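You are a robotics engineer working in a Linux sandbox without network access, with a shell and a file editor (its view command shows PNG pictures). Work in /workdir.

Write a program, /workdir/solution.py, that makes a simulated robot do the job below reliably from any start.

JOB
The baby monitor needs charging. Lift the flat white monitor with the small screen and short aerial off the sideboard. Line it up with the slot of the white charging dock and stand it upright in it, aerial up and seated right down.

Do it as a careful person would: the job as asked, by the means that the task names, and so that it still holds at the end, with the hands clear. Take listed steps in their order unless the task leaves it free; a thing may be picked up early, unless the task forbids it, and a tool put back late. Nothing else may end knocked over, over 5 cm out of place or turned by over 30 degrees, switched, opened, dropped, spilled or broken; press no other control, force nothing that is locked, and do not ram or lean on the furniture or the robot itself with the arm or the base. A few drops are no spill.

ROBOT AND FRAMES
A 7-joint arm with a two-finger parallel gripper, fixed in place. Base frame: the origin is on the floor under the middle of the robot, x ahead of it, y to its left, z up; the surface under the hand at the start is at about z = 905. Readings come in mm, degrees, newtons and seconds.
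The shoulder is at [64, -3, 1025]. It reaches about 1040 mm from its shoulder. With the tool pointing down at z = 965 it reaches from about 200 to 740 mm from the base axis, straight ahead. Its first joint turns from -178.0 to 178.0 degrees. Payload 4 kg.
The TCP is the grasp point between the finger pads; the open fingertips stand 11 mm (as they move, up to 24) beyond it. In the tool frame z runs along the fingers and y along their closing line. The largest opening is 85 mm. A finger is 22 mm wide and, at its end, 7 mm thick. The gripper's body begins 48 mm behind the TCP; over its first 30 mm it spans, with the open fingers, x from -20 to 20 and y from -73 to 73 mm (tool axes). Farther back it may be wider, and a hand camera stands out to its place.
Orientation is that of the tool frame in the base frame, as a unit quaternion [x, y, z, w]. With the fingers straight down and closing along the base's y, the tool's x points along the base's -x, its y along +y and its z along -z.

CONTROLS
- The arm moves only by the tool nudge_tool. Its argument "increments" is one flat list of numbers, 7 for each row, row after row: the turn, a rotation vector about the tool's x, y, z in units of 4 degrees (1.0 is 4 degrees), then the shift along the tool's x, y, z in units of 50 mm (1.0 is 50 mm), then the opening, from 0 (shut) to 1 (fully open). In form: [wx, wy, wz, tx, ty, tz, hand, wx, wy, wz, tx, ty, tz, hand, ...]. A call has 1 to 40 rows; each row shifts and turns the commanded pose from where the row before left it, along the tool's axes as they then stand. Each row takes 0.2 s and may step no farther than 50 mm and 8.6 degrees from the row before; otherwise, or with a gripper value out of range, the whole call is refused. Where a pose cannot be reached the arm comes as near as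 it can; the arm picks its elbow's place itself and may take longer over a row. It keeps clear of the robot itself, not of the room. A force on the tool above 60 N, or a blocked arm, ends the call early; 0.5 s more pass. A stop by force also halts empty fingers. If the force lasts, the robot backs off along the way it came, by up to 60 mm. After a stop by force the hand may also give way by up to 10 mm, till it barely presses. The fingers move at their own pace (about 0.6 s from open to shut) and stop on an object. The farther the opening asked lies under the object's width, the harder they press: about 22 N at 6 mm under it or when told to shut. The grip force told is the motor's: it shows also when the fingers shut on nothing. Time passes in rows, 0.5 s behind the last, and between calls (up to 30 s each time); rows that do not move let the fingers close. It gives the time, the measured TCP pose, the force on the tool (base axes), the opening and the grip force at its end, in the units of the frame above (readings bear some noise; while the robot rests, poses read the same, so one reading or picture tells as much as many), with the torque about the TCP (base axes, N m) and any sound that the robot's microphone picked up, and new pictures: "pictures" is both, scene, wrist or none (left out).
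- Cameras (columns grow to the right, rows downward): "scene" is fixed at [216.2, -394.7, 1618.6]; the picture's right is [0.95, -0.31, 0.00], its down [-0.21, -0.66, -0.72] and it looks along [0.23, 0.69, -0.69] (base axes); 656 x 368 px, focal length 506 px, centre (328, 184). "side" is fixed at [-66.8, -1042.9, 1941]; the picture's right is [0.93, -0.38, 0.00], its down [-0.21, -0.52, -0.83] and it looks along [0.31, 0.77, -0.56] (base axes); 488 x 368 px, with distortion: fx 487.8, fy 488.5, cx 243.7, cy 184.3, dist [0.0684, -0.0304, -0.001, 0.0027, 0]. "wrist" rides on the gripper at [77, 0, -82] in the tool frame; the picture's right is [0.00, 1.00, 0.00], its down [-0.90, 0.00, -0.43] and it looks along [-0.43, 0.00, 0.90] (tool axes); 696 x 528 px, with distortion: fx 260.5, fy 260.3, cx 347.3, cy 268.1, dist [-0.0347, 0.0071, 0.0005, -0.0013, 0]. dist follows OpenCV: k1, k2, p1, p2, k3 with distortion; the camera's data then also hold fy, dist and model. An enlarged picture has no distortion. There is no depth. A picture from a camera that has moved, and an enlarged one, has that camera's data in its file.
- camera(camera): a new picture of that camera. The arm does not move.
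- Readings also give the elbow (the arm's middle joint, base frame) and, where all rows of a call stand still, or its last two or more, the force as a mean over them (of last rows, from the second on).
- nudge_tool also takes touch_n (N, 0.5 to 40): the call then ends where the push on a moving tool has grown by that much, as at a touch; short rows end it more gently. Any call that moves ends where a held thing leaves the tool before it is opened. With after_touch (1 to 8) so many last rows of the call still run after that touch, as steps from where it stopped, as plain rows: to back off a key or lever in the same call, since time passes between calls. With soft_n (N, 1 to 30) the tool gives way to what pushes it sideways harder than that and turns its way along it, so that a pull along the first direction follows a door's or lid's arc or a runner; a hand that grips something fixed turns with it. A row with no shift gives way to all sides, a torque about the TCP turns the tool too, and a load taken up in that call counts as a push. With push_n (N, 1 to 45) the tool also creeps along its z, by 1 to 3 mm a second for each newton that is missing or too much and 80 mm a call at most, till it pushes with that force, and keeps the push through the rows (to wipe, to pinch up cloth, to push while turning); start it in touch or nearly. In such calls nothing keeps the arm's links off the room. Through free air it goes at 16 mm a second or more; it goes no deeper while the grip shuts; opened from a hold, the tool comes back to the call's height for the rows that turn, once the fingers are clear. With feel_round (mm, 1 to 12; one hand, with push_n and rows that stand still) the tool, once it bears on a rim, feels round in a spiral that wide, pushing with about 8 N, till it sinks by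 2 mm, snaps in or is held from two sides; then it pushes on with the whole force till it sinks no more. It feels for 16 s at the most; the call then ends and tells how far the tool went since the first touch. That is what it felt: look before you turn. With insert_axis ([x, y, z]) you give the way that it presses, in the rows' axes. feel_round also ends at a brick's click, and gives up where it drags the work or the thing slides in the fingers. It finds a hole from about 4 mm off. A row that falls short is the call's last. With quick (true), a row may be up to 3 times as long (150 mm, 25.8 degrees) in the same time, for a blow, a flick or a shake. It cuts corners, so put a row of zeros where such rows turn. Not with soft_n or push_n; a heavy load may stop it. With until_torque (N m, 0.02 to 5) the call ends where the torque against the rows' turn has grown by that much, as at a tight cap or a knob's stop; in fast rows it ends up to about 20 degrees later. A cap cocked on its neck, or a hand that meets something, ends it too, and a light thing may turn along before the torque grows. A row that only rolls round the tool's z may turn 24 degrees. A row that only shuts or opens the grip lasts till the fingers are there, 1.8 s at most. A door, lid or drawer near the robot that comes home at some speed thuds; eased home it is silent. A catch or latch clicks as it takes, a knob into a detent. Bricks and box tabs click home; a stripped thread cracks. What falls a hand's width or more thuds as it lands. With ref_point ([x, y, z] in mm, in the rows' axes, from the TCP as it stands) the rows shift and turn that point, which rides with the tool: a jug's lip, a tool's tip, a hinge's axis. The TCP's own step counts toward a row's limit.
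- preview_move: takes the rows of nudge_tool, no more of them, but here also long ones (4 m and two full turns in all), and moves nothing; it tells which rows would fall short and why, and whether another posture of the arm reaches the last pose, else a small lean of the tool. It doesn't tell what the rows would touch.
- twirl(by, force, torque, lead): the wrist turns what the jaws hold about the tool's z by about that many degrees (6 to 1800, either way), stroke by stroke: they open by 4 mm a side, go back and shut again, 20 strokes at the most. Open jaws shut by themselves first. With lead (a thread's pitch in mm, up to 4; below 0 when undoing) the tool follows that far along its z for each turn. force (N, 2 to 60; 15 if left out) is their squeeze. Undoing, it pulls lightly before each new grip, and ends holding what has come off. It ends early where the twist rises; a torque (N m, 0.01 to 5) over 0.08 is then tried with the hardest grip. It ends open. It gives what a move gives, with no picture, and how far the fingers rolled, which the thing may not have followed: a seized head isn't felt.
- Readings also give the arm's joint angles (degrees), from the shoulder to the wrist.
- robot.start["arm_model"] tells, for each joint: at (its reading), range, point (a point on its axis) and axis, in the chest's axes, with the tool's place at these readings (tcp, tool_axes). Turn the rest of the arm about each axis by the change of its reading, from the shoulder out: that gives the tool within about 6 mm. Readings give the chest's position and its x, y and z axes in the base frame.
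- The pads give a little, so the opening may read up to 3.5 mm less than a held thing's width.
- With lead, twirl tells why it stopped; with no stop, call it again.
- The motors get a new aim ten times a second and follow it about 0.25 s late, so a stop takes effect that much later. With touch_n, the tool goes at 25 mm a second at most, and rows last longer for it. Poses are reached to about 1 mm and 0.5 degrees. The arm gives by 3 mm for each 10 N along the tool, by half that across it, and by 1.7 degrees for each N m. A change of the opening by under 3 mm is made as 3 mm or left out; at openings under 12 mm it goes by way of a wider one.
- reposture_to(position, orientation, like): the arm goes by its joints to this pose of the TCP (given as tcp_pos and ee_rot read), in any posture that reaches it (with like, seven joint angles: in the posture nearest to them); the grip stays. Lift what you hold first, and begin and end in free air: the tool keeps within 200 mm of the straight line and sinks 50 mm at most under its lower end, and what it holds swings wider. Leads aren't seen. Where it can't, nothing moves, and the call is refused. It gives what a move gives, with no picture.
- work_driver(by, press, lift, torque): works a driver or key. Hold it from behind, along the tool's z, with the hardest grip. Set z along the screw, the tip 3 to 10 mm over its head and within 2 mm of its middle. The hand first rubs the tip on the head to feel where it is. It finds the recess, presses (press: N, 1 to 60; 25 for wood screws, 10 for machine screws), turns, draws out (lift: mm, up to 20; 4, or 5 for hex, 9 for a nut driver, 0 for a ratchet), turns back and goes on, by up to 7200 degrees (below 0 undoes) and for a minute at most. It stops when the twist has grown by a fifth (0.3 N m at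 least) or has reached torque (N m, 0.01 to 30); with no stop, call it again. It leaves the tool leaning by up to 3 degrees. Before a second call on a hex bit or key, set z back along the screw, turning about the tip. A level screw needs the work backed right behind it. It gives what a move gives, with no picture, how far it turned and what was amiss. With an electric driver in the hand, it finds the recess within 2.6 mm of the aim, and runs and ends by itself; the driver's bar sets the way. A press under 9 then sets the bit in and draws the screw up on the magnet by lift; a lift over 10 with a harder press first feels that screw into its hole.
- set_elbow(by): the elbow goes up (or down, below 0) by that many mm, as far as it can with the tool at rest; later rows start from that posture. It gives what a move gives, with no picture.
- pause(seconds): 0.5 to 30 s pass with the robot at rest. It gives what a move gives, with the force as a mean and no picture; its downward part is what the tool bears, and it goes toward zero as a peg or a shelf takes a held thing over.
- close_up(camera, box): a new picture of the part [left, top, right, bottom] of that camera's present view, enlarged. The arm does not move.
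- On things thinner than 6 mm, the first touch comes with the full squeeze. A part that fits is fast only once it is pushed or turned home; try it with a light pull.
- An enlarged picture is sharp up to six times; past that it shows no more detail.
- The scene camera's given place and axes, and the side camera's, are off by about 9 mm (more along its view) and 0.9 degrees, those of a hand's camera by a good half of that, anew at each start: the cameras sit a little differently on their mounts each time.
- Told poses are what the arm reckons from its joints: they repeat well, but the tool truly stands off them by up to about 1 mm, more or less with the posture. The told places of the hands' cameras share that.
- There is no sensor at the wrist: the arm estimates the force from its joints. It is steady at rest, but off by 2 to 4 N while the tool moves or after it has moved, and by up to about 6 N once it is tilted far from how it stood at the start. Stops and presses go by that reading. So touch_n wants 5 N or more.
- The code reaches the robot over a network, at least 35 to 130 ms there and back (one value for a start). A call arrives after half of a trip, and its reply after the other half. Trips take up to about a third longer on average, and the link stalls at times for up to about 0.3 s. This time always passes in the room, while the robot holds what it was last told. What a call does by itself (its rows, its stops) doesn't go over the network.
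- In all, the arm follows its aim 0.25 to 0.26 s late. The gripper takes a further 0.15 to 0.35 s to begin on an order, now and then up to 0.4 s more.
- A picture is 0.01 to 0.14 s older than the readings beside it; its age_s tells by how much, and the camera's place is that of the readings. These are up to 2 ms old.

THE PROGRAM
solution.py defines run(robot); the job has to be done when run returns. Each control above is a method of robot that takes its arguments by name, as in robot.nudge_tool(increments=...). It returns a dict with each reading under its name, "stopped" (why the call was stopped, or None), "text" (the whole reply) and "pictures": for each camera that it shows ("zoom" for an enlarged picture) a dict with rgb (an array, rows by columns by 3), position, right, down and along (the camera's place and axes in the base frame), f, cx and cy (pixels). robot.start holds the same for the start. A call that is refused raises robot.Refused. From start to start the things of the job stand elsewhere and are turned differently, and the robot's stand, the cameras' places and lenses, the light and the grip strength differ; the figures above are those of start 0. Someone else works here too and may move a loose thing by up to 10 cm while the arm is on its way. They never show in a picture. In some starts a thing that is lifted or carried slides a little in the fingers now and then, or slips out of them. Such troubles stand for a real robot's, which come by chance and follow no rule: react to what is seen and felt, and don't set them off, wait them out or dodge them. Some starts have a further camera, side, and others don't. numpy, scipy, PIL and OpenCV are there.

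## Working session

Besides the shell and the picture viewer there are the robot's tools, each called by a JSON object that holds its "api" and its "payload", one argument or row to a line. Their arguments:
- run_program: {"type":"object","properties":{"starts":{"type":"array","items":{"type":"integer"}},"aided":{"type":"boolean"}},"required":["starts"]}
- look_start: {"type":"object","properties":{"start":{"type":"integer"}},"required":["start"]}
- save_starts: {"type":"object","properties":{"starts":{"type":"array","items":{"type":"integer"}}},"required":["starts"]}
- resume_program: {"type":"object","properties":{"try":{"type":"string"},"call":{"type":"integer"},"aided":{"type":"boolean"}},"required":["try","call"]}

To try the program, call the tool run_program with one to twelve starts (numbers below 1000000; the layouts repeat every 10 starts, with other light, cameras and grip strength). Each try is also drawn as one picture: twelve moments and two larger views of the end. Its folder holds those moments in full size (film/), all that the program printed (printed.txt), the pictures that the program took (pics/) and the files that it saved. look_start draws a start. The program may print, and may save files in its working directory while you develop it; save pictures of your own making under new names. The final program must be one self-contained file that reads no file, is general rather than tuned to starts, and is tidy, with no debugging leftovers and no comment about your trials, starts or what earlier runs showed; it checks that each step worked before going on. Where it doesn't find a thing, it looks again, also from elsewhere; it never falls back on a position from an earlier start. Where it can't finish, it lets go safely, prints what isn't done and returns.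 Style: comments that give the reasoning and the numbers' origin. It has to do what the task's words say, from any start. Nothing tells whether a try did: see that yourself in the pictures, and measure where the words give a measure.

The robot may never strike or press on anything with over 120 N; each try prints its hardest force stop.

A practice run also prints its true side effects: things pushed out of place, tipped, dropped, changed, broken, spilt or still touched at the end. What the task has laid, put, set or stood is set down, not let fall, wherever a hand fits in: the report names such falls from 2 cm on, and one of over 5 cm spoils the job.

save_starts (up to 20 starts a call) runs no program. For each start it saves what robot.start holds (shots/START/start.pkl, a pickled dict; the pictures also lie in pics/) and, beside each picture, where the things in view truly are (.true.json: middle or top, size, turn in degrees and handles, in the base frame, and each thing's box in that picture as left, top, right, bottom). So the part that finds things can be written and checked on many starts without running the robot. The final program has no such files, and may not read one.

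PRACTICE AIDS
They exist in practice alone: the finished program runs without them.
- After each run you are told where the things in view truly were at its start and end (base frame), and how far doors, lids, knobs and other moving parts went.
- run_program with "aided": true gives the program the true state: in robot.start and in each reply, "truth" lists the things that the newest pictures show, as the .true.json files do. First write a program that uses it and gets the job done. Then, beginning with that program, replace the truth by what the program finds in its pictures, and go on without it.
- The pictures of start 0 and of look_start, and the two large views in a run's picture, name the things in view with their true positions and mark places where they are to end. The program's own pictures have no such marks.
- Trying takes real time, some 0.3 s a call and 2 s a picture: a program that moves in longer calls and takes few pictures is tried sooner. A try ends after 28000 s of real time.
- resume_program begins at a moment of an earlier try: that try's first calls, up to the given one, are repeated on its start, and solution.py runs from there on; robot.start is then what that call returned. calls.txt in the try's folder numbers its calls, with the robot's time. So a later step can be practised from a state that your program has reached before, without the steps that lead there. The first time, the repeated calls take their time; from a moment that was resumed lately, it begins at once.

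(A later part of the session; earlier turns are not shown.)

View /workdir/view/a.png

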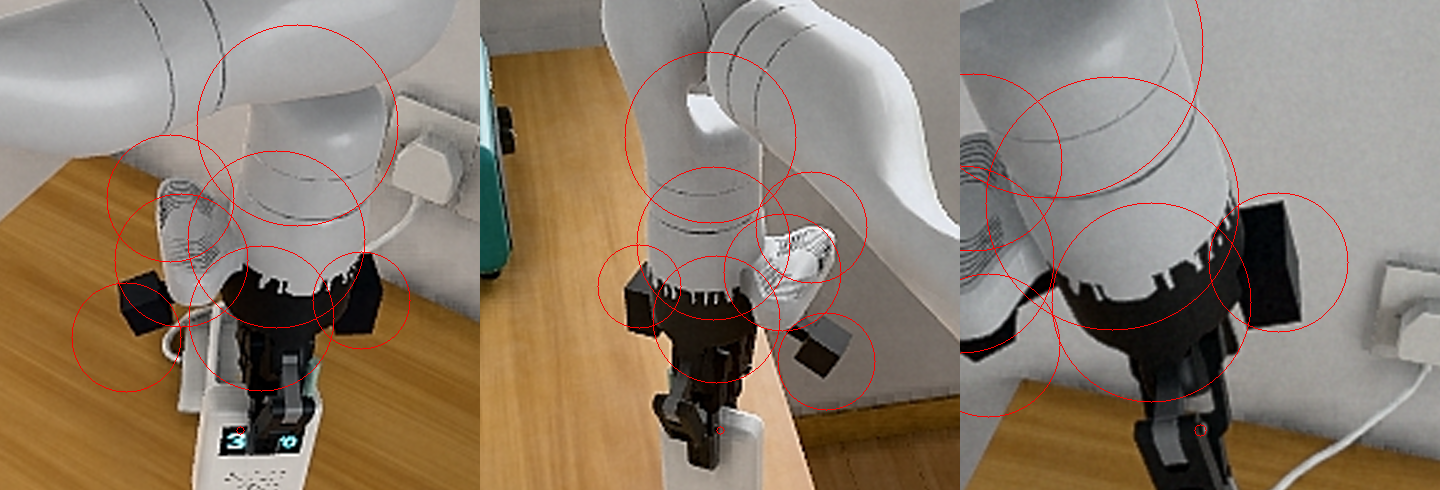

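```bash
cd /workdir; ls; ls dev runs; cat dev/kin.py dev/aided_base.py dev/aided_body.py
```

```text
dev
pics
runs
shots
solution.py
start0
view
dev:
aided_base.py
aided_body.py
geo.py
geo2.py
job_cord.py
kin.py
m2.py
montage.py
tags.py
zooms.py

runs:
002_start0
003_start4
003_start8
003_start9
004_start0
004_start1
004_start19
004_start2
004_start3
004_start4
004_start5
004_start6
004_start7
004_start9
005_start19
006_start19
007_start19
008_start19
009_start19
010_start19
import numpy as np
from scipy.spatial.transform import Rotation as Rot
def rot(axis,deg):
    a=np.asarray(axis,float); a=a/np.linalg.norm(a); t=np.radians(deg)
    K=np.array([[0,-a[2],a[1]],[a[2],0,-a[0]],[-a[1],a[0],0]])
    return np.eye(3)+np.sin(t)*K+(1-np.cos(t))*K@K
class Kin:
    def __init__(s,start):
        m=start['arm_model']; o=np.array(start['chest position']); A=np.array(start['chest axes']).T
        s.at=np.array(m['at']); s.lim=np.array(m['range'])
        s.pt=np.array(m['point'])@A.T+o; s.ax=np.array(m['axis'])@A.T
        s.ax/=np.linalg.norm(s.ax,axis=1)[:,None]
        s.p=A@np.array(m['tcp'])+o; s.R=A@np.array(m['tool_axes']).T
    def fk(s,q):
        R=np.eye(3);t=np.zeros(3);P=[];Ax=[]
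        for i in range(7):
            P.append(R@s.pt[i]+t);Ax.append(R@s.ax[i])
            Ri=rot(s.ax[i],q[i]-s.at[i]); t=t+R@(s.pt[i]-Ri@s.pt[i]); R=R@Ri
        return R@s.p+t,R@s.R,np.array(P),np.array(Ax)
    def ik(s,p,R,q,n=40,center=0.0):
        q=np.array(q,float)
        for _ in range(n):
            pp,RR,P,Ax=s.fk(q)
            e=np.r_[(p-pp)/300,Rot.from_matrix(R@RR.T).as_rotvec()]
            J=np.vstack([np.cross(Ax,pp-P).T/300,Ax.T])
            Ji=J.T@np.linalg.inv(J@J.T+1e-4*np.eye(6))
            dq=np.degrees(Ji@e)
            dq*=min(1,20/max(np.abs(dq).max(),1e-9))
            q=np.clip(q+dq,s.lim[:,0],s.lim[:,1])
            if np.abs(e).max()<3e-4: break
        pp,RR,_,_=s.fk(q)
        return q,np.linalg.norm(p-pp),np.degrees(Rot.from_matrix(R@RR.T).magnitude())
MODEL={'arm_model': {'at': [55.75, 29.44, 103.11, 86.74, -29.03, 99.18, -135.89], 'range': [[-175.0, 175.0], [-126.0, 126.0], [-175.0, 175.0], [2.0, 145.0], [-175.0, 175.0], [-117.0, 117.0], [-175.0, 175.0]], 'point': [[60.0, 0.0, -128.4], [64.4, -3.0, 0.0], [127.9, 78.8, 183.2], [190.3, 168.0, 363.4], [342.2, 28.4, 393.9], [417.4, -44.3, 410.9], [417.7, -44.3, 243.5]], 'axis': [[0.0, 0.0, 1.0], [-0.8266, 0.5628, 0.0], [-0.2766, -0.4062, -0.8709], [0.6649, 0.5734, -0.4786], [-0.7084, 0.6872, -0.1609], [0.6962, 0.7178, 0.0004], [-0.0012, 0.0006, 1.0]], 'slides': [False, False, False, False, False, False, False], 'tcp': [417.9, -44.4, 101.4], 'tool_axes': [[-1.0, 0.0002, -0.0012], [0.0002, 1.0, -0.0006], [0.0012, -0.0006, -1.0]]}, 'chest position': [0.0, 0.0, 1024.6], 'chest axes': [[1.0, 0.0, 0.0], [0.0, 1.0, 0.0], [0.0, 0.0, 1.0]]}
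import pickle
np.set_printoptions(precision=1,suppress=True,linewidth=170)
Z=np.array([0,0,1.])
def pose(r):
    return np.array(r['tcp_pos'],float), Rot.from_quat(r['ee_rot']).as_matrix()
def down(yaw):
    return rot(Z,yaw)@np.diag([-1.,1,-1])
class A:
    def __init__(s,robot):
        s.robot=robot; s.r=robot.start; s.k=Kin(robot.start if 'arm_model' in robot.start else MODEL); s.log=[]; s.T={}; s.take(s.r,'start'); s.hand=1.0
    def take(s,r,tag):
        if 'tcp_pos' in r: s.r=r
        r=dict(r); r['tag']=tag; s.log.append(r)
        for t in r.get('truth',[]):
            if 'centre' in t: s.T[t['name']]=t
            elif 'top' in t and t['name'] not in s.T: s.T[t['name']]=dict(centre=t['top'],yaw=t['yaw'])
        if 'tcp_pos' in r:
            m=s.T.get('baby monitor',{})
            print(f"{tag:9s} t={r['time_s']} p={r['tcp_pos']} F={r['wrist_force']} M={r['moment']} w={r['grip_width']} g={r['gripper_force']} stop={r['stopped']}", (m.get('centre'),m.get('yaw'),m.get('tilt'),m.get('foot_top_z')) if r.get('pictures') else '',[l for l in r['text'].split('\n') if l.split(':')[0] not in ('time_s','tcp_pos','ee_rot','wrist_force','moment','grip_width','gripper_force','joint angles','elbow','chest position','chest axes',"joints allow a turn about the tool's z of")])
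        return r
    def solve(s,p,R):
        az=np.degrees(np.arctan2(p[1],p[0]-60)); best=None
        for j7 in (-110,0,110):
            q,e,a=s.k.ik(p,R,[az,35,0,65,0,80,j7],60)
            mg=np.minimum(q-s.k.lim[:,0],s.k.lim[:,1]-q)
            if e<1 and a<.3:
                c=abs(q[2])+abs(q[4])*.3+10*np.maximum(0,15-mg).sum()
                if best is None or c<best[0]: best=(c,q)
        return best
    def path(s,p1,R1,step,turn):
        p0,R0=pose(s.r); q0=np.array(s.r['joint angles'])
        D=R0.T@R1; ax=np.cross(Z,D[:,2]); sw=np.arctan2(np.linalg.norm(ax),D[2,2]); ax=ax/max(np.linalg.norm(ax),1e-9)
        Tw=Rot.from_rotvec(-ax*sw).as_matrix()@D; tw=np.degrees(np.arctan2(Tw[1,0],Tw[0,0]))
        best=None
        for t in (tw,tw-360*np.sign(tw)):
            n=int(max(1,np.ceil(np.linalg.norm(p1-p0)/step),np.ceil(np.hypot(t,np.degrees(sw))/turn)))
            P=[(p0+(p1-p0)*u,R0@Rot.from_rotvec(ax*sw*u).as_matrix()@rot(Z,t*u)) for u in np.linspace(0,1,n+1)]
            q=q0;err=0
            for p,R in P[1:]:
                q,e,a=s.k.ik(p,R,q,8); err=max(err,e+3*a)
            if best is None or err<best[0]-2: best=(err,P)
            if err<1.5: break
        return best[1]
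    def go(s,p,R,tag,step=40,turn=8,**kw):
        P=s.path(np.array(p,float),R,step,turn)
        rows=[[*(np.degrees(Rot.from_matrix(a[1].T@b[1]).as_rotvec())/4),*(a[1].T@(b[0]-a[0])/50),s.hand] for a,b in zip(P,P[1:])]
        while rows:
            ch,rows=rows[:40],rows[40:]
            r=s.robot.nudge_tool(increments=[float(x) for a in ch for x in a],**(kw if not rows else {}))
            s.take(r,tag)
        p1,R1=pose(r); print('      err',p1-p,np.degrees(Rot.from_matrix(R1@R.T).as_rotvec()),r['joint angles'])
        return r
    def grip(s,h,tag,**kw):
        s.hand=h
        return s.take(s.robot.nudge_tool(increments=[0,0,0,0,0,0,h]*2,**kw),tag)
    def zoom(s,pt,mm,cam='wrist',c=None):
        c=c or s.r['pictures'][cam]
        v=np.array(pt)-c['position']; d=v@c['along']; half=c['f']*mm/d
        u=c['cx']+c['f']*(v@c['right'])/d; w=c['cy']+c['f']*(v@c['down'])/d
        H,W=c['rgb'].shape[:2]
        box=[int(max(0,u-half)),int(max(0,w-half)),int(min(W,u+half)),int(min(H,w+half))]
        try: s.take(s.robot.close_up(camera=cam,box=box),'zoom_'+cam)
        except s.robot.Refused as e: print('refused',e)

import builtins
_f=open('out.txt','w')
def print(*a): builtins.print(*a,file=_f,flush=True)
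def run(robot):
    s=A(robot)
    try: job(s,robot)
    finally: pickle.dump(s.log,open('log.pkl','wb'))
import pickle
np.set_printoptions(precision=1,suppress=True,linewidth=170)
Z=np.array([0,0,1.])
def pose(r):
    return np.array(r['tcp_pos'],float), Rot.from_quat(r['ee_rot']).as_matrix()
def down(yaw):
    return rot(Z,yaw)@np.diag([-1.,1,-1])
class A:
    def __init__(s,robot):
        s.robot=robot; s.r=robot.start; s.k=Kin(robot.start); s.log=[]; s.T={}; s.take(s.r,'start'); s.hand=1.0
    def take(s,r,tag):
        if 'tcp_pos' in r: s.r=r
        r=dict(r); r['tag']=tag; s.log.append(r)
        for t in r.get('truth',[]):
            if 'centre' in t: s.T[t['name']]=t
            elif 'top' in t and t['name'] not in s.T: s.T[t['name']]=dict(centre=t['top'],yaw=t['yaw'])
        if 'tcp_pos' in r:
            m=s.T.get('baby monitor',{})
            print(f"{tag:9s} t={r['time_s']} p={r['tcp_pos']} F={r['wrist_force']} M={r['moment']} w={r['grip_width']} g={r['gripper_force']} stop={r['stopped']}", (m.get('centre'),m.get('yaw'),m.get('tilt'),m.get('foot_top_z')) if r.get('pictures') else '',[l for l in r['text'].split('\n') if l.split(':')[0] not in ('time_s','tcp_pos','ee_rot','wrist_force','moment','grip_width','gripper_force','joint angles','elbow','chest position','chest axes',"joints allow a turn about the tool's z of")])
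        return r
    def solve(s,p,R):
        az=np.degrees(np.arctan2(p[1],p[0]-60)); best=None
        for j7 in (-110,0,110):
            q,e,a=s.k.ik(p,R,[az,35,0,65,0,80,j7],60)
            mg=np.minimum(q-s.k.lim[:,0],s.k.lim[:,1]-q)
            if e<1 and a<.3:
                c=abs(q[2])+abs(q[4])*.3+10*np.maximum(0,15-mg).sum()
                if best is None or c<best[0]: best=(c,q)
        return best
    def path(s,p1,R1,step,turn):
        p0,R0=pose(s.r); q0=np.array(s.r['joint angles'])
        D=R0.T@R1; ax=np.cross(Z,D[:,2]); sw=np.arctan2(np.linalg.norm(ax),D[2,2]); ax=ax/max(np.linalg.norm(ax),1e-9)
        Tw=Rot.from_rotvec(-ax*sw).as_matrix()@D; tw=np.degrees(np.arctan2(Tw[1,0],Tw[0,0]))
        best=None
        for t in (tw,tw-360*np.sign(tw)):
            n=int(max(1,np.ceil(np.linalg.norm(p1-p0)/step),np.ceil(np.hypot(t,np.degrees(sw))/turn)))
            P=[(p0+(p1-p0)*u,R0@Rot.from_rotvec(ax*sw*u).as_matrix()@rot(Z,t*u)) for u in np.linspace(0,1,n+1)]
            q=q0;err=0
            for p,R in P[1:]:
                q,e,a=s.k.ik(p,R,q,8); err=max(err,e+3*a)
            if best is None or err<best[0]-2: best=(err,P)
            if err<1.5: break
        return best[1]
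    def go(s,p,R,tag,step=40,turn=8,**kw):
        P=s.path(np.array(p,float),R,step,turn)
        rows=[[*(np.degrees(Rot.from_matrix(a[1].T@b[1]).as_rotvec())/4),*(a[1].T@(b[0]-a[0])/50),s.hand] for a,b in zip(P,P[1:])]
        while rows:
            ch,rows=rows[:40],rows[40:]
            r=s.robot.nudge_tool(increments=[float(x) for a in ch for x in a],**(kw if not rows else {}))
            s.take(r,tag)
        p1,R1=pose(r); print('      err',p1-p,np.degrees(Rot.from_matrix(R1@R.T).as_rotvec()),r['joint angles'])
        return r
    def grip(s,h,tag,**kw):
        s.hand=h
        return s.take(s.robot.nudge_tool(increments=[0,0,0,0,0,0,h]*2,**kw),tag)
    def zoom(s,pt,mm,cam='wrist',c=None):
        c=c or s.r['pictures'][cam]
        v=np.array(pt)-c['position']; d=v@c['along']; half=c['f']*mm/d
        u=c['cx']+c['f']*(v@c['right'])/d; w=c['cy']+c['f']*(v@c['down'])/d
        H,W=c['rgb'].shape[:2]
        box=[int(max(0,u-half)),int(max(0,w-half)),int(min(W,u+half)),int(min(H,w+half))]
        try: s.take(s.robot.close_up(camera=cam,box=box),'zoom_'+cam)
        except s.robot.Refused as e: print('refused',e)

import builtins
_f=open('out.txt','w')
def print(*a): builtins.print(*a,file=_f,flush=True)
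def run(robot):
    s=A(robot)
    try: job(s,robot)
    finally: pickle.dump(s.log,open('log.pkl','wb'))
def job(s,robot):
    sc=robot.start['pictures']['scene']
    def mon(): t=s.T['baby monitor']; return np.array([*t['centre'][:2],905.]),t['yaw']
    def dock(): t=s.T['baby monitor dock']; return np.array([*t['centre'][:2],917.]),t['yaw']
    m,my=mon(); d,dy=dock()
    mid=(m+d)/2; az=np.degrees(np.arctan2(mid[1],mid[0]))
    p=np.array([450*np.cos(np.radians(az)),450*np.sin(np.radians(az)),1230]); R=rot(Z,az)@rot([0,1,0],-20)@down(40*np.sign(s.r['joint angles'][6])*-1)
    q=s.solve(p,R)[1]; print('like',q)
    s.take(robot.reposture_to(position=p.tolist(),orientation=Rot.from_matrix(R).as_quat().tolist(),like=q.tolist()),'repost'); print(s.r['joint angles'])
    s.grip(1.0,'survey',pictures='both')
    m,my=mon(); d,dy=dock()
    s.zoom(m+70*Z,110); s.zoom(d,110)
    n=np.array([0,1.,0]) if d[1]>400 else np.array([.707,.707,0])
    force_w=int(robot.start['tcp_pos'][0]*10)%3==0
    # two looks at the dock
    azd=np.degrees(np.arctan2(d[1],d[0]))
    for yw in (-50,50) if s.r['joint angles'][6]>0 else (50,-50):
        for tl in (10,20,30,40):
            R=rot(Z,azd)@rot([0,1,0],-tl)@down(yw)
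            p=d-R@np.array([25,0,150.]); p[2]=max(p[2],1085)
            if s.solve(p,R): break
        s.go(p,R,'dockview',pictures='wrist'); s.zoom(d,80)
    for attempt in range(4):
        m,my=mon(); d,dy=dock()
        if s.T['baby monitor']['tilt']>5: builtins.print('LYING',s.T['baby monitor']); return
        best=None
        for mode in 'tw':
          for tilt in (0,-20,20,-35,35):
            for flip in (0,180):
                G=rot([0,1,0],tilt)@down(flip) if mode=='t' else rot([1,0,0],tilt)@down(90+flip)
                g=np.array([0,0,92. if tilt==0 else 98.]) if mode=='t' else np.array([0,0,96.])
                c=abs(tilt)*3+(0 if mode=='t' else -200 if force_w else 100); ok=True
                for o,y,up in ((m,my,60),(d,dy,40)):
                    Rw=rot(Z,y)@G
                    for dz in (up,0):
                        b=s.solve(o+g+dz*Z,Rw)
                        if b is None: ok=False;break
                        c+=b[0]*.2
                    if not ok: break
                if not ok: continue
                c+=30*(rot(Z,dy)@G)[:,0]@n+(160 if G[2,0]>.1 else 0)
                if best is None or c<best[0]: best=(c,mode,tilt,flip,G,g)
        builtins.print('grasp',best[1:4]); G,g=best[4:]
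        Rm=rot(Z,my)@G
        p,R=pose(s.r)
        if p[2]<1085: s.go([p[0],p[1],1090],R,'up')
        s.go(m+g-Rm[:,2]*90,Rm,'overmon',pictures='both'); s.zoom(m+80*Z,80)
        m2,my=mon(); Rm=rot(Z,my)@G
        if np.linalg.norm(m2-m)>3: builtins.print('MOVED',m,m2)
        m=m2
        s.go(m+g-Rm[:,2]*62,Rm,'pre',pictures='wrist'); s.zoom(m+80*Z,70)
        m2,my=mon(); Rm=rot(Z,my)@G
        if np.linalg.norm(m2-m)>3: builtins.print('MOVED2',m,m2); continue
        s.go(m+g,Rm,'atgrasp',step=15,touch_n=10,pictures='wrist')
        s.grip(0,'shut',pictures='wrist'); s.zoom(m+70*Z,60)
        def inhand(tag):
            t=s.T['baby monitor']; p,R=pose(s.r)
            builtins.print(tag,s.r['time_s'],s.r['grip_width'],R.T@(np.array(t['centre'])-p),'tilt',t['tilt'],'foot',t['foot_top_z'][0]-905,(s.r['stopped'] or '')[:40])
            return s.r['grip_width']>15
        inhand('shut')
        s.go(m+g+50*Z,Rm,'lift',step=15,pictures='both'); s.zoom(m+120*Z,60); s.zoom(m+120*Z,130,'scene',sc)
        if inhand('lift'):
            d,dy=dock(); Rd=rot(Z,dy)@G
            s.go(d+g+38*Z,Rd,'carry',step=30,pictures='both'); s.zoom(d+80*Z,70); s.zoom(d+80*Z,130,'scene',sc)
            if inhand('carry'):
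                d,dy=dock(); Rd=rot(Z,dy)@G
                s.go(d+g+24*Z,Rd,'hover',step=10,pictures='wrist')
                if inhand('hover'):
                    s.go(d+g-10*Z,Rd,'insert',step=3,touch_n=8,pictures='wrist'); s.zoom(d+40*Z,70)
                    inhand('insert')
                    s.grip(1,'open',pictures='wrist')
                    p,R=pose(s.r)
                    s.go(p-R[:,2]*75,R,'away',step=20,pictures='both'); s.zoom(d+40*Z,80); s.zoom(d+60*Z,130,'scene',sc)
                    return
        s.grip(1,'dropped',pictures='both'); builtins.print('dropped',s.T['baby monitor'])
        p,R=pose(s.r); s.go(p+60*Z,R,'up',pictures='both')
```

```bash
cd /workdir; cat dev/geo.py dev/geo2.py; cat dev/job_cord.py; cat dev/tags.py dev/montage.py dev/m2.py dev/zooms.py; nproc; free -g
```

```text
# offline: measure the shapes of dock and monitor from the aided runs
import pickle,sys,cv2,numpy as np,itertools,glob
from scipy.optimize import least_squares
from scipy.spatial.transform import Rotation as Rot
from scipy.ndimage import map_coordinates,gaussian_filter1d
sys.path.insert(0,'dev')
from kin import rot
np.set_printoptions(precision=2,suppress=True,linewidth=170)
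Z=np.array([0,0,1.])
def rbox(hx,hy,z0,z1,r):
    out=[]
    for s in itertools.product((-1,1),repeat=3):
        c=np.array([s[0]*(hx-r),s[1]*(hy-r),z1-r if s[2]>0 else z0+r])
        for d in itertools.product((0,1),repeat=3):
            if any(d): out.append(c+r*np.array(d)*s/np.sqrt(sum(d)))
    return np.array(out)
def ring(hx,hy,r,z,n=4):
    return np.array([[sx*(hx-r+r*np.cos(a)),sy*(hy-r+r*np.sin(a)),z] for sx in(-1,1) for sy in(-1,1) for a in np.linspace(0,np.pi/2,n)])
names='mx my mh mr ax ay ar ah sx s0 s1 px py ph pr cx cy cr ch ce lx ly lr kx kr kz'.split()
g0=np.array([38,14,110,7,28,0,4,135,28,62,92,55,45,4,1.5,49,24,8,30,2,7,-34,3.6,20,2,12.])
def models(g):
    G=dict(zip(names,g))
    ae=np.vstack([ring(G['ar'],G['ar'],G['ar'],z) for z in (G['mh']-4,G['ah'])])+[G['ax'],G['ay'],0]
    scr=np.array([[sx*G['sx'],-G['my'],z] for sx in(-1,1) for z in (G['s0'],G['s1'])])
    col=np.vstack([ring(G['cx'],G['cy'],G['cr'],G['ph']),ring(G['cx'],G['cy'],G['cr'],G['ch']-G['ce']),ring(G['cx']-G['ce'],G['cy']-G['ce'],G['cr']-G['ce'],G['ch'])])
    led=[ring(G['lr'],G['lr'],G['lr'],G['ph']+.5)+[s*G['lx'],G['ly'],0] for s in(-1,1)]
    ct=[ring(G['kr'],G['kr'],G['kr'],G['kz'])+[s*G['kx'],0,0] for s in(-1,1)]
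    return {'m':[(rbox(G['mx'],G['my'],0,G['mh'],G['mr']),'w'),(ae,'w'),(scr,'d')],
            'd':[(rbox(G['px'],G['py'],0,G['ph'],G['pr']),'w'),(col,'w')]+[(l,'d') for l in led]+[(c,'g') for c in ct]}
class V:
    def __init__(s,p):
        s.rgb=p['rgb']; im=cv2.GaussianBlur(p['rgb'].astype(np.float32),(0,0),.8)
        b=im[...,2]; w=np.median(im[b>=np.percentile(b,98)],axis=0); im=im/w
        s.s=np.log((im[...,0]+.06)/(im[...,2]+.06)); s.l=im.mean(2)
        s.pos=p['position']; s.R=np.array([p['right'],p['down'],p['along']]).T; s.f=p['f']; s.c=np.array([p['cx'],p['cy']])-.5
    def proj(s,P,cal):
        C=((P-s.pos)@s.R-cal[:3])@Rot.from_rotvec(np.radians(cal[3:])).as_matrix()
        return C[:,:2]/C[:,2:]*s.f+s.c
def W(P,x): return P@rot(Z,x[2]).T+[x[0],x[1],905]
def measure(v,parts,x,cal,mm,kind):
    out=[]; uvs=[v.proj(W(P,x),cal) for P,_ in parts]
    hulls=[cv2.convexHull(u.astype(np.float32),returnPoints=False)[:,0] for u in uvs]
    sc=v.f/np.linalg.norm(v.pos-[x[0],x[1],930]); rg=int(mm*sc)+3
    cam=rot(Z,x[2]).T@(v.pos-[x[0],x[1],905])
    for k,((P,t),uv,h) in enumerate(zip(parts,uvs,hulls)):
        if kind=='m' and t=='d' and cam[1]>-40: continue
        I=[];
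        for a,b in zip(h,np.roll(h,-1)):
            n=max(1,int(np.linalg.norm(uv[a]-uv[b])/6))
            if np.linalg.norm(uv[a]-uv[b])>1.5: I+=[(a,b,(i+.5)/n) for i in range(n)]
        if not I: continue
        I=np.array(I);a=I[:,0].astype(int);b=I[:,1].astype(int);u=I[:,2:]
        q=uv[a]*(1-u)+uv[b]*u; d=uv[b]-uv[a]; n=np.c_[d[:,1],-d[:,0]]; n/=np.linalg.norm(n,axis=1)[:,None]
        n*=np.sign(((q-uv.mean(0))*n).sum(1))[:,None]
        ok=np.ones(len(q),bool)
        for k2 in (0,1):
            if k2!=k and (t=='w' or (kind=='d' and t=='d' and k2==1)):
                poly=uvs[k2][hulls[k2]].astype(np.float32)
                ok&=np.array([cv2.pointPolygonTest(poly,tuple(map(float,p)),True)<-2 for p in q])
        if t=='g':
            poly=cv2.convexHull(v.proj(W(ring(40,15,3,30),x),cal).astype(np.float32))
            ok&=np.array([cv2.pointPolygonTest(poly,tuple(map(float,p)),True)>2 for p in q])
        r=rg if t=='w' else min(rg,int(2*sc)+3)
        ts=np.arange(-r,r+1); S=q[:,None]+n[:,None]*ts[None,:,None]
        img={'w':v.s,'d':v.l*2,'g':-v.s}[t]
        pr=map_coordinates(img,[S[...,1],S[...,0]],order=1,cval=np.nan)
        gr=np.nan_to_num(pr[:,4:]-pr[:,:-4]); j=gr.argmax(1); gm=gr.max(1)
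        wgt=np.clip(gr-.5*gm[:,None],0,None)*(np.abs(np.arange(gr.shape[1])-j[:,None])<=3)
        off=(wgt*ts[2:-2]).sum(1)/np.maximum(wgt.sum(1),1e-9)
        li=map_coordinates(v.l,(q+n*(off[:,None]-3))[:,::-1].T,order=1)
        ok&=(gm>.25)&((li>.3)|(t!='w'))
        out.append((k,a[ok],b[ok],u[ok],n[ok],(q+n*off[:,None])[ok],sc))
    return out
if __name__=='__main__':
    runs=[]
    for f in sorted(glob.glob('runs/004_*/log.pkl'))+['runs/006_start19/log.pkl']:
        log=pickle.load(open(f,'rb')); T={}; obs=[]
        for r in log:
            for t in r.get('truth',[]):
                if 'yaw' in t and t['name'] not in T: T[t['name']]=[*(t.get('centre') or t['top'])[:2],t['yaw']]
        last=None;n=0
        for r in log:
            if r['tag']=='atgrasp': break
            if r['tag']=='zoom_wrist':
                n+=1; obs.append(('m' if last in('overmon','pre') or (last=='survey' and n==1) else 'd',V(r['pictures']['zoom'])))
            else: last=r['tag']
        tr=np.r_[T['baby monitor'],T['baby monitor dock']]
        runs.append(dict(f=f,obs=obs,tr=tr,x=np.r_[tr,np.zeros(6)]))
    g=g0.copy()
    def res(run,x,M,ms):
        out=[]
        for (kind,v),m in zip(run['obs'],ms):
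            xx=x[:3] if kind=='m' else x[3:6]
            for k,a,b,u,n,q,sc in m:
                P=M[kind][k][0]; out.append(((v.proj(W(P[a]*(1-u)+P[b]*u,xx),x[6:])-q)*n).sum(1)/sc)
        return np.concatenate(out)
    for it,mm in enumerate((14,9,5,3,2,1.5,1.5)):
        M=models(g); MS=[]
        for run in runs:
            x=run['x']; ms=[measure(v,M[k][:2] if it<2 else M[k],x[:3] if k=='m' else x[3:6],x[6:],mm,k) for k,v in run['obs']]; MS.append(ms)
            run['x']=least_squares(lambda x:np.r_[res(run,x,M,ms),x[6:9]/5*.5,x[9:]/.5*.5,(x[:6]-run['tr'])*.05],x,loss='cauchy',f_scale=mm/4,max_nfev=15).x
        if it>=2:
            for _ in range(2):
                # joint Gauss-Newton step on shape and poses
                H=np.diag(np.r_[np.full(len(g),.3),np.tile(np.r_[np.full(6,.003),np.full(3,.01),np.full(3,1)],len(runs))]); bb=np.zeros(len(H))
                Ms=[models(g+1e-3*e) for e in np.eye(len(g))]; M=models(g)
                for i,(run,ms) in enumerate(zip(runs,MS)):
                    r=res(run,run['x'],M,ms); J=np.array([res(run,run['x'],m,ms)-r for m in Ms]+[res(run,run['x']+1e-3*e,M,ms)-r for e in np.eye(12)]).T/1e-3
                    w=1/(1+(r/(mm/4))**2); idx=np.r_[np.arange(len(g)),len(g)+12*i+np.arange(12)]
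                    H[np.ix_(idx,idx)]+=J.T@(J*w[:,None]); bb[idx]-=J.T@(w*r); run['rms']=np.median(np.abs(r))
                d=np.linalg.solve(H,bb); g+=d[:len(g)]
                for i,run in enumerate(runs): run['x']+=d[len(g)+12*i:][:12]
    print({n:round(float(v),1) for n,v in zip(names,g)})
    for run in runs: print(run['f'][5:-8],'err',run['x'][:6]-run['tr'],'cal',run['x'][6:],round(run['rms'],2))
    ims=[]; M=models(g)
    for run in (runs[0],runs[5]):
        for k,v in run['obs'][1:5]:
            im=v.rgb[:,:,::-1].copy(); x=run['x']
            for P,t in M[k]+([(ring(42,17,2,30),'x')] if k=='d' else []):
                cv2.polylines(im,[np.round(cv2.convexHull(v.proj(W(P,x[:3] if k=='m' else x[3:6]),x[6:]).astype(np.float32))*16).astype(np.int32)],True,(0,0,255),1,cv2.LINE_AA,4)
            ims.append(im[:,100:600])
    from montage import mont
    cv2.imwrite('view/a.png',mont(ims,4,.8))
# offline: measure the shapes of dock and monitor from the aided runs
import pickle,sys,cv2,numpy as np,itertools,glob
from scipy.optimize import least_squares
from scipy.spatial.transform import Rotation as Rot
from scipy.ndimage import map_coordinates,gaussian_filter1d
sys.path.insert(0,'dev')
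from kin import rot
np.set_printoptions(precision=2,suppress=True,linewidth=170)
Z=np.array([0,0,1.])
def rbox(hx,hy,z0,z1,r):
    out=[]
    for s in itertools.product((-1,1),repeat=3):
        c=np.array([s[0]*(hx-r),s[1]*(hy-r),z1-r if s[2]>0 else z0+r])
        for d in itertools.product((0,1),repeat=3):
            if any(d): out.append(c+r*np.array(d)*s/np.sqrt(sum(d)))
    return np.array(out)
def ring(hx,hy,r,z,n=4):
    return np.array([[sx*(hx-r+r*np.cos(a)),sy*(hy-r+r*np.sin(a)),z] for sx in(-1,1) for sy in(-1,1) for a in np.linspace(0,np.pi/2,n)])
names='mx my mh mr ax ay ar ah sx s0 s1 px py ph pr cx cy cr ch ce lx ly lr kx kr kz'.split()
g0=np.array([38,14,105,7.5,28,0,4,135,27,61,90,55,45,8,2,50,25,8,30,2,6,-36,3.5,18,1.7,12.3])
def models(g):
    G=dict(zip(names,g))
    ae=np.vstack([ring(G['ar'],G['ar'],G['ar'],z) for z in (G['mh']-4,G['ah'])])+[G['ax'],G['ay'],0]
    scr=np.array([[sx*G['sx'],-G['my'],z] for sx in(-1,1) for z in (G['s0'],G['s1'])])
    col=np.vstack([ring(G['cx'],G['cy'],G['cr'],G['ph']),ring(G['cx'],G['cy'],G['cr'],G['ch']-G['ce']),ring(G['cx']-G['ce'],G['cy']-G['ce'],G['cr']-G['ce'],G['ch'])])
    led=[ring(G['lr'],G['lr'],G['lr'],G['ph']+.5)+[s*G['lx'],G['ly'],0] for s in(-1,1)]
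    ct=[ring(G['kr'],G['kr'],G['kr'],G['kz'])+[s*G['kx'],0,0] for s in(-1,1)]
    return {'m':[(rbox(G['mx'],G['my'],0,G['mh'],G['mr']),'w'),(ae,'w'),(scr,'d')],
            'd':[(rbox(G['px'],G['py'],0,G['ph'],G['pr']),'w'),(col,'w')]+[(l,'d') for l in led]+[(c,'g') for c in ct]}
class V:
    def __init__(s,p):
        s.rgb=p['rgb']; im=cv2.GaussianBlur(p['rgb'].astype(np.float32),(0,0),.8)
        b=im[...,2]; w=np.median(im[b>=np.percentile(b,98)],axis=0); im=im/w
        s.s=np.log((im[...,0]+.06)/(im[...,2]+.06)); s.l=im.mean(2)
        s.pos=p['position']; s.R=np.array([p['right'],p['down'],p['along']]).T; s.f=p['f']; s.c=np.array([p['cx'],p['cy']])-.5
    def proj(s,P,cal):
        C=((P-s.pos)@s.R-cal[:3])@Rot.from_rotvec(np.radians(cal[3:])).as_matrix()
        return C[:,:2]/C[:,2:]*s.f+s.c
def W(P,x): return P@rot(Z,x[2]).T+[x[0],x[1],905]
def measure(v,parts,x,cal,mm,kind):
    out=[]; uvs=[v.proj(W(P,x),cal) for P,_ in parts]
    hulls=[cv2.convexHull(u.astype(np.float32),returnPoints=False)[:,0] for u in uvs]
    sc=v.f/np.linalg.norm(v.pos-[x[0],x[1],930]); rg=int(mm*sc)+3
    cam=rot(Z,x[2]).T@(v.pos-[x[0],x[1],905])
    for k,((P,t),uv,h) in enumerate(zip(parts,uvs,hulls)):
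        if kind=='m' and t=='d' and cam[1]>-40: continue
        I=[];
        for a,b in zip(h,np.roll(h,-1)):
            n=max(1,int(np.linalg.norm(uv[a]-uv[b])/6))
            if np.linalg.norm(uv[a]-uv[b])>1.5: I+=[(a,b,(i+.5)/n) for i in range(n)]
        if not I: continue
        I=np.array(I);a=I[:,0].astype(int);b=I[:,1].astype(int);u=I[:,2:]
        q=uv[a]*(1-u)+uv[b]*u; d=uv[b]-uv[a]; n=np.c_[d[:,1],-d[:,0]]; n/=np.linalg.norm(n,axis=1)[:,None]
        n*=np.sign(((q-uv.mean(0))*n).sum(1))[:,None]
        ok=np.ones(len(q),bool)
        for k2 in (0,1):
            if k2!=k and (t=='w' or (kind=='d' and t=='d' and k2==1)):
                poly=uvs[k2][hulls[k2]].astype(np.float32)
                ok&=np.array([cv2.pointPolygonTest(poly,tuple(map(float,p)),True)<-2 for p in q])
        if t=='g':
            poly=cv2.convexHull(v.proj(W(ring(40,15,3,30),x),cal).astype(np.float32))
            ok&=np.array([cv2.pointPolygonTest(poly,tuple(map(float,p)),True)>2 for p in q])
        r=rg if t=='w' else min(rg,int(2*sc)+3)
        ts=np.arange(-r,r+1); S=q[:,None]+n[:,None]*ts[None,:,None]
        img={'w':v.s,'d':v.l*2,'g':-v.s}[t]
        pr=map_coordinates(img,[S[...,1],S[...,0]],order=1,cval=np.nan)
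        gr=np.nan_to_num(pr[:,4:]-pr[:,:-4]); j=gr.argmax(1); gm=gr.max(1)
        wgt=np.clip(gr-.5*gm[:,None],0,None)*(np.abs(np.arange(gr.shape[1])-j[:,None])<=3)
        off=(wgt*ts[2:-2]).sum(1)/np.maximum(wgt.sum(1),1e-9)
        li=map_coordinates(v.l,(q+n*(off[:,None]-3))[:,::-1].T,order=1)
        ok&=(gm>.25)&((li>.3)|(t!='w'))
        out.append((k,a[ok],b[ok],u[ok],n[ok],(q+n*off[:,None])[ok],sc))
    return out
if __name__=='__main__':
    runs=[]
    for f in sorted(glob.glob('runs/004_*/log.pkl'))+['runs/006_start19/log.pkl']:
        log=pickle.load(open(f,'rb')); T={}; obs=[]
        for r in log:
            for t in r.get('truth',[]):
                if 'yaw' in t and t['name'] not in T: T[t['name']]=[*(t.get('centre') or t['top'])[:2],t['yaw']]
        last=None;n=0
        for r in log:
            if r['tag']=='atgrasp': break
            if r['tag']=='zoom_wrist':
                n+=1; obs.append(('m' if last in('overmon','pre') or (last=='survey' and n==1) else 'd',V(r['pictures']['zoom'])))
            else: last=r['tag']
        tr=np.r_[T['baby monitor'],T['baby monitor dock']]
        runs.append(dict(f=f,obs=obs,tr=tr,x=np.r_[tr,np.zeros(6)]))
    g=g0.copy()
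    def res(run,x,M,ms):
        out=[]
        for (kind,v),m in zip(run['obs'],ms):
            xx=x[:3] if kind=='m' else x[3:6]
            for k,a,b,u,n,q,sc in m:
                P=M[kind][k][0]; out.append(((v.proj(W(P[a]*(1-u)+P[b]*u,xx),x[6:])-q)*n).sum(1)/sc)
        return np.concatenate(out)
    for it,mm in enumerate((14,9,5,3,2,1.5,1.5)):
        M=models(g); MS=[]
        for run in runs:
            x=run['x']; ms=[measure(v,M[k][:2] if it<2 else M[k],x[:3] if k=='m' else x[3:6],x[6:],mm,k) for k,v in run['obs']]; MS.append(ms)
            run['x']=least_squares(lambda x:np.r_[res(run,x,M,ms),x[6:9]/5*.5,x[9:]/.5*.5,(x[:6]-run['tr'])*.05],x,loss='cauchy',f_scale=mm/4,max_nfev=15).x
        if it>=2:
            for _ in range(2):
                # joint Gauss-Newton step on shape and poses
                H=np.diag(np.r_[np.array([1e9 if n in "mx my ah px py ch".split() else .3 for n in names]),np.tile(np.r_[np.full(6,.003),np.full(3,.01),np.full(3,1)],len(runs))]); bb=np.zeros(len(H))
                Ms=[models(g+1e-3*e) for e in np.eye(len(g))]; M=models(g)
                for i,(run,ms) in enumerate(zip(runs,MS)):
                    r=res(run,run['x'],M,ms); J=np.array([res(run,run['x'],m,ms)-r for m in Ms]+[res(run,run['x']+1e-3*e,M,ms)-r for e in np.eye(12)]).T/1e-3
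                    w=1/(1+(r/(mm/4))**2); idx=np.r_[np.arange(len(g)),len(g)+12*i+np.arange(12)]
                    H[np.ix_(idx,idx)]+=J.T@(J*w[:,None]); bb[idx]-=J.T@(w*r); run['rms']=np.median(np.abs(r))
                d=np.linalg.solve(H,bb); g+=d[:len(g)]
                for i,run in enumerate(runs): run['x']+=d[len(g)+12*i:][:12]
    print({n:round(float(v),1) for n,v in zip(names,g)})
    for run in runs: print(run['f'][5:-8],'err',run['x'][:6]-run['tr'],'cal',run['x'][6:],round(run['rms'],2))
    ims=[]; M=models(g)
    for run in (runs[0],runs[5]):
        for k,v in run['obs'][1:5]:
            im=v.rgb[:,:,::-1].copy(); x=run['x']
            for P,t in M[k]+([(ring(42,17,2,30),'x')] if k=='d' else []):
                cv2.polylines(im,[np.round(cv2.convexHull(v.proj(W(P,x[:3] if k=='m' else x[3:6]),x[6:]).astype(np.float32))*16).astype(np.int32)],True,(0,0,255),1,cv2.LINE_AA,4)
            ims.append(im[:,100:600])
    from montage import mont
    cv2.imwrite('view/a.png',mont(ims,4,.8))
def job(s,robot):
    sc=robot.start['pictures']['scene']
    def dock(): t=s.T['baby monitor dock']; return np.array([*t['centre'][:2],905.]),t['yaw']
    d,dy=dock()
    p,R0=pose(s.r)
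    s.go([p[0],p[1],1150],R0,'up')
    for k in range(2):
        d,dy=dock(); D=rot(Z,dy); R=D@down(-90)
        s.hand=36/85
        s.go(d+D@[37,4.5,100],R,'over',pictures='wrist')
        s.go(d+D@[37,4.5,100],R,'over')
        s.go(d+D@[37,4.5,41],R,'down',step=10,touch_n=6,pictures='wrist')
        s.hand=20/85; s.go(d+D@[39,4.5,41],R,'sq'); s.grip(20/85,'sq')
        s.hand=0; s.go(d+D@[44,4.5,41],R,'sq',step=2); s.grip(0,'sq',pictures='wrist')
        builtins.print(s.r['grip_width'],s.r['gripper_force'],s.r['wrist_force'],dock(),s.T['monitor dock cord']['corners'][3]); 
        s.zoom(d+D@[30,0,25],45)
        s.grip(26/85,'op')
        s.go(d+D@[44,4.5,100],R,'up',step=20)
        s.hand=1
        s.go(d+D@[20,-50,100],R,'over',pictures='wrist'); s.zoom(d+D@[20,0,25],45)
    t=s.T['baby monitor']; m=np.array([470,324,905.]); Rm=rot(Z,-42)@down(0)
    s.go(pose(s.r)[0]+[0,0,80],pose(s.r)[1],'up')
    s.go(m+[0,0,180],Rm,'om'); s.go(m+[0,0,180],Rm,'om'); s.go(m+[0,0,84],Rm,'g',step=15,touch_n=8); s.grip(0,'shut',pictures='wrist')
    s.go(m+[0,0,84+55],Rm,'lift',step=15)
    d,dy=dock(); D=rot(Z,dy); R=D@down(0)
    s.go(d+[0,0,84+55],R,'carry',step=15,pictures='wrist')
    s.go(d+D@[-2,0,84+40],R,'shift',pictures='wrist')
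    for foot in (36,33,30,27,24,21,18,15,12,9,6,3,0):
        s.go(d+D@[-2,0,84+foot],R,'dn',step=2,pictures='wrist')
        t=s.T['baby monitor']; k=s.T['baby monitor dock']
        builtins.print(foot,D.T@(pose(s.r)[0]-d)-[0,0,84],'F',D.T@s.r['wrist_force'],'mon',D.T@(np.array(t['centre'])-d),t['tilt'],t['foot_top_z'][0]-905,'dock',k['centre'],k['yaw'])
        if s.r['wrist_force'][2]>25: break
    s.zoom(d+[0,0,50],100,'scene',sc)
    p,R=pose(s.r); s.go(p+[0,0,1],R,'ease')
    s.grip(.6,'open'); s.go(p+[0,0,70],R,'away',pictures='wrist');s.zoom(d+[0,0,50],100,'scene',sc)
import pickle,sys,cv2,numpy as np
sys.path.insert(0,'dev')
from montage import mont
# usage: out cols scale run:idx:cam ...   or   run (list)
if len(sys.argv)==2:
    log=pickle.load(open(f'runs/{sys.argv[1]}/log.pkl','rb'))
    print([(i,r['tag'],''.join(c[0] for c in r.get('pictures',{}))) for i,r in enumerate(log)])
else:
    ims=[]
    for a in sys.argv[4:]:
        run,i,c=a.split(':'); log=pickle.load(open(f'runs/{run}/log.pkl','rb')); r=log[int(i)]
        c={'w':'wrist','s':'scene','z':'zoom','i':'side'}[c]
        im=r['pictures'][c]['rgb'][:,:,::-1].copy(); cv2.putText(im,f"{run} {i} {r['tag']}",(5,20),0,0.6,(0,0,255),2); ims.append(im)
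    cv2.imwrite(sys.argv[1],mont(ims,int(sys.argv[2]),float(sys.argv[3])))
import pickle,sys,cv2,numpy as np
def mont(ims,cols,scale=1.0):
    ims=[cv2.resize(i,None,fx=scale,fy=scale,interpolation=cv2.INTER_AREA if scale<1 else cv2.INTER_CUBIC) for i in ims]
    h=max(i.shape[0] for i in ims); w=max(i.shape[1] for i in ims)
    rows=(len(ims)+cols-1)//cols
    out=np.zeros((rows*h,cols*w,3),np.uint8)
    for k,i in enumerate(ims):
        out[k//cols*h:k//cols*h+i.shape[0],k%cols*w:k%cols*w+i.shape[1]]=i
    return out
if __name__=='__main__':
    cam=sys.argv[1]; a,b=int(sys.argv[2]),int(sys.argv[3])
    ims=[]
    for s in range(a,b):
        d=pickle.load(open(f'shots/{s}/start.pkl','rb'))
        im=d['pictures'][cam]['rgb'][:,:,::-1].copy()
        cv2.putText(im,str(s),(5,25),0,0.9,(0,0,255),2); ims.append(im)
    cv2.imwrite('view/m.png' if len(sys.argv)<7 else sys.argv[6],mont(ims,int(sys.argv[4]),float(sys.argv[5])))
import sys,cv2
sys.path.insert(0,'dev')
from montage import mont
out,cols,sc=sys.argv[1],int(sys.argv[2]),float(sys.argv[3])
ims=[]
for f in sys.argv[4:]:
    im=cv2.imread(f); cv2.putText(im,'/'.join(f.split('/')[1::2])[-28:],(5,22),0,0.7,(0,0,255),2); ims.append(im)
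cv2.imwrite(out,mont(ims,cols,sc))
import pickle,subprocess,sys,os
R=sys.argv[1] if sys.argv[1]!='last' else sorted(os.listdir('runs'))[-1]
log=pickle.load(open(f'runs/{R}/log.pkl','rb'))
a=[f'{R}:{i}:z' for i,r in enumerate(log) if 'zoom' in r.get('pictures',{})]
subprocess.run(['python3','dev/tags.py','view/b.png',sys.argv[2],sys.argv[3]]+a)
2
               total        used        free      shared  buff/cache   available
Mem:               3           0           3           0           0           3
Swap:              0           0           0
```

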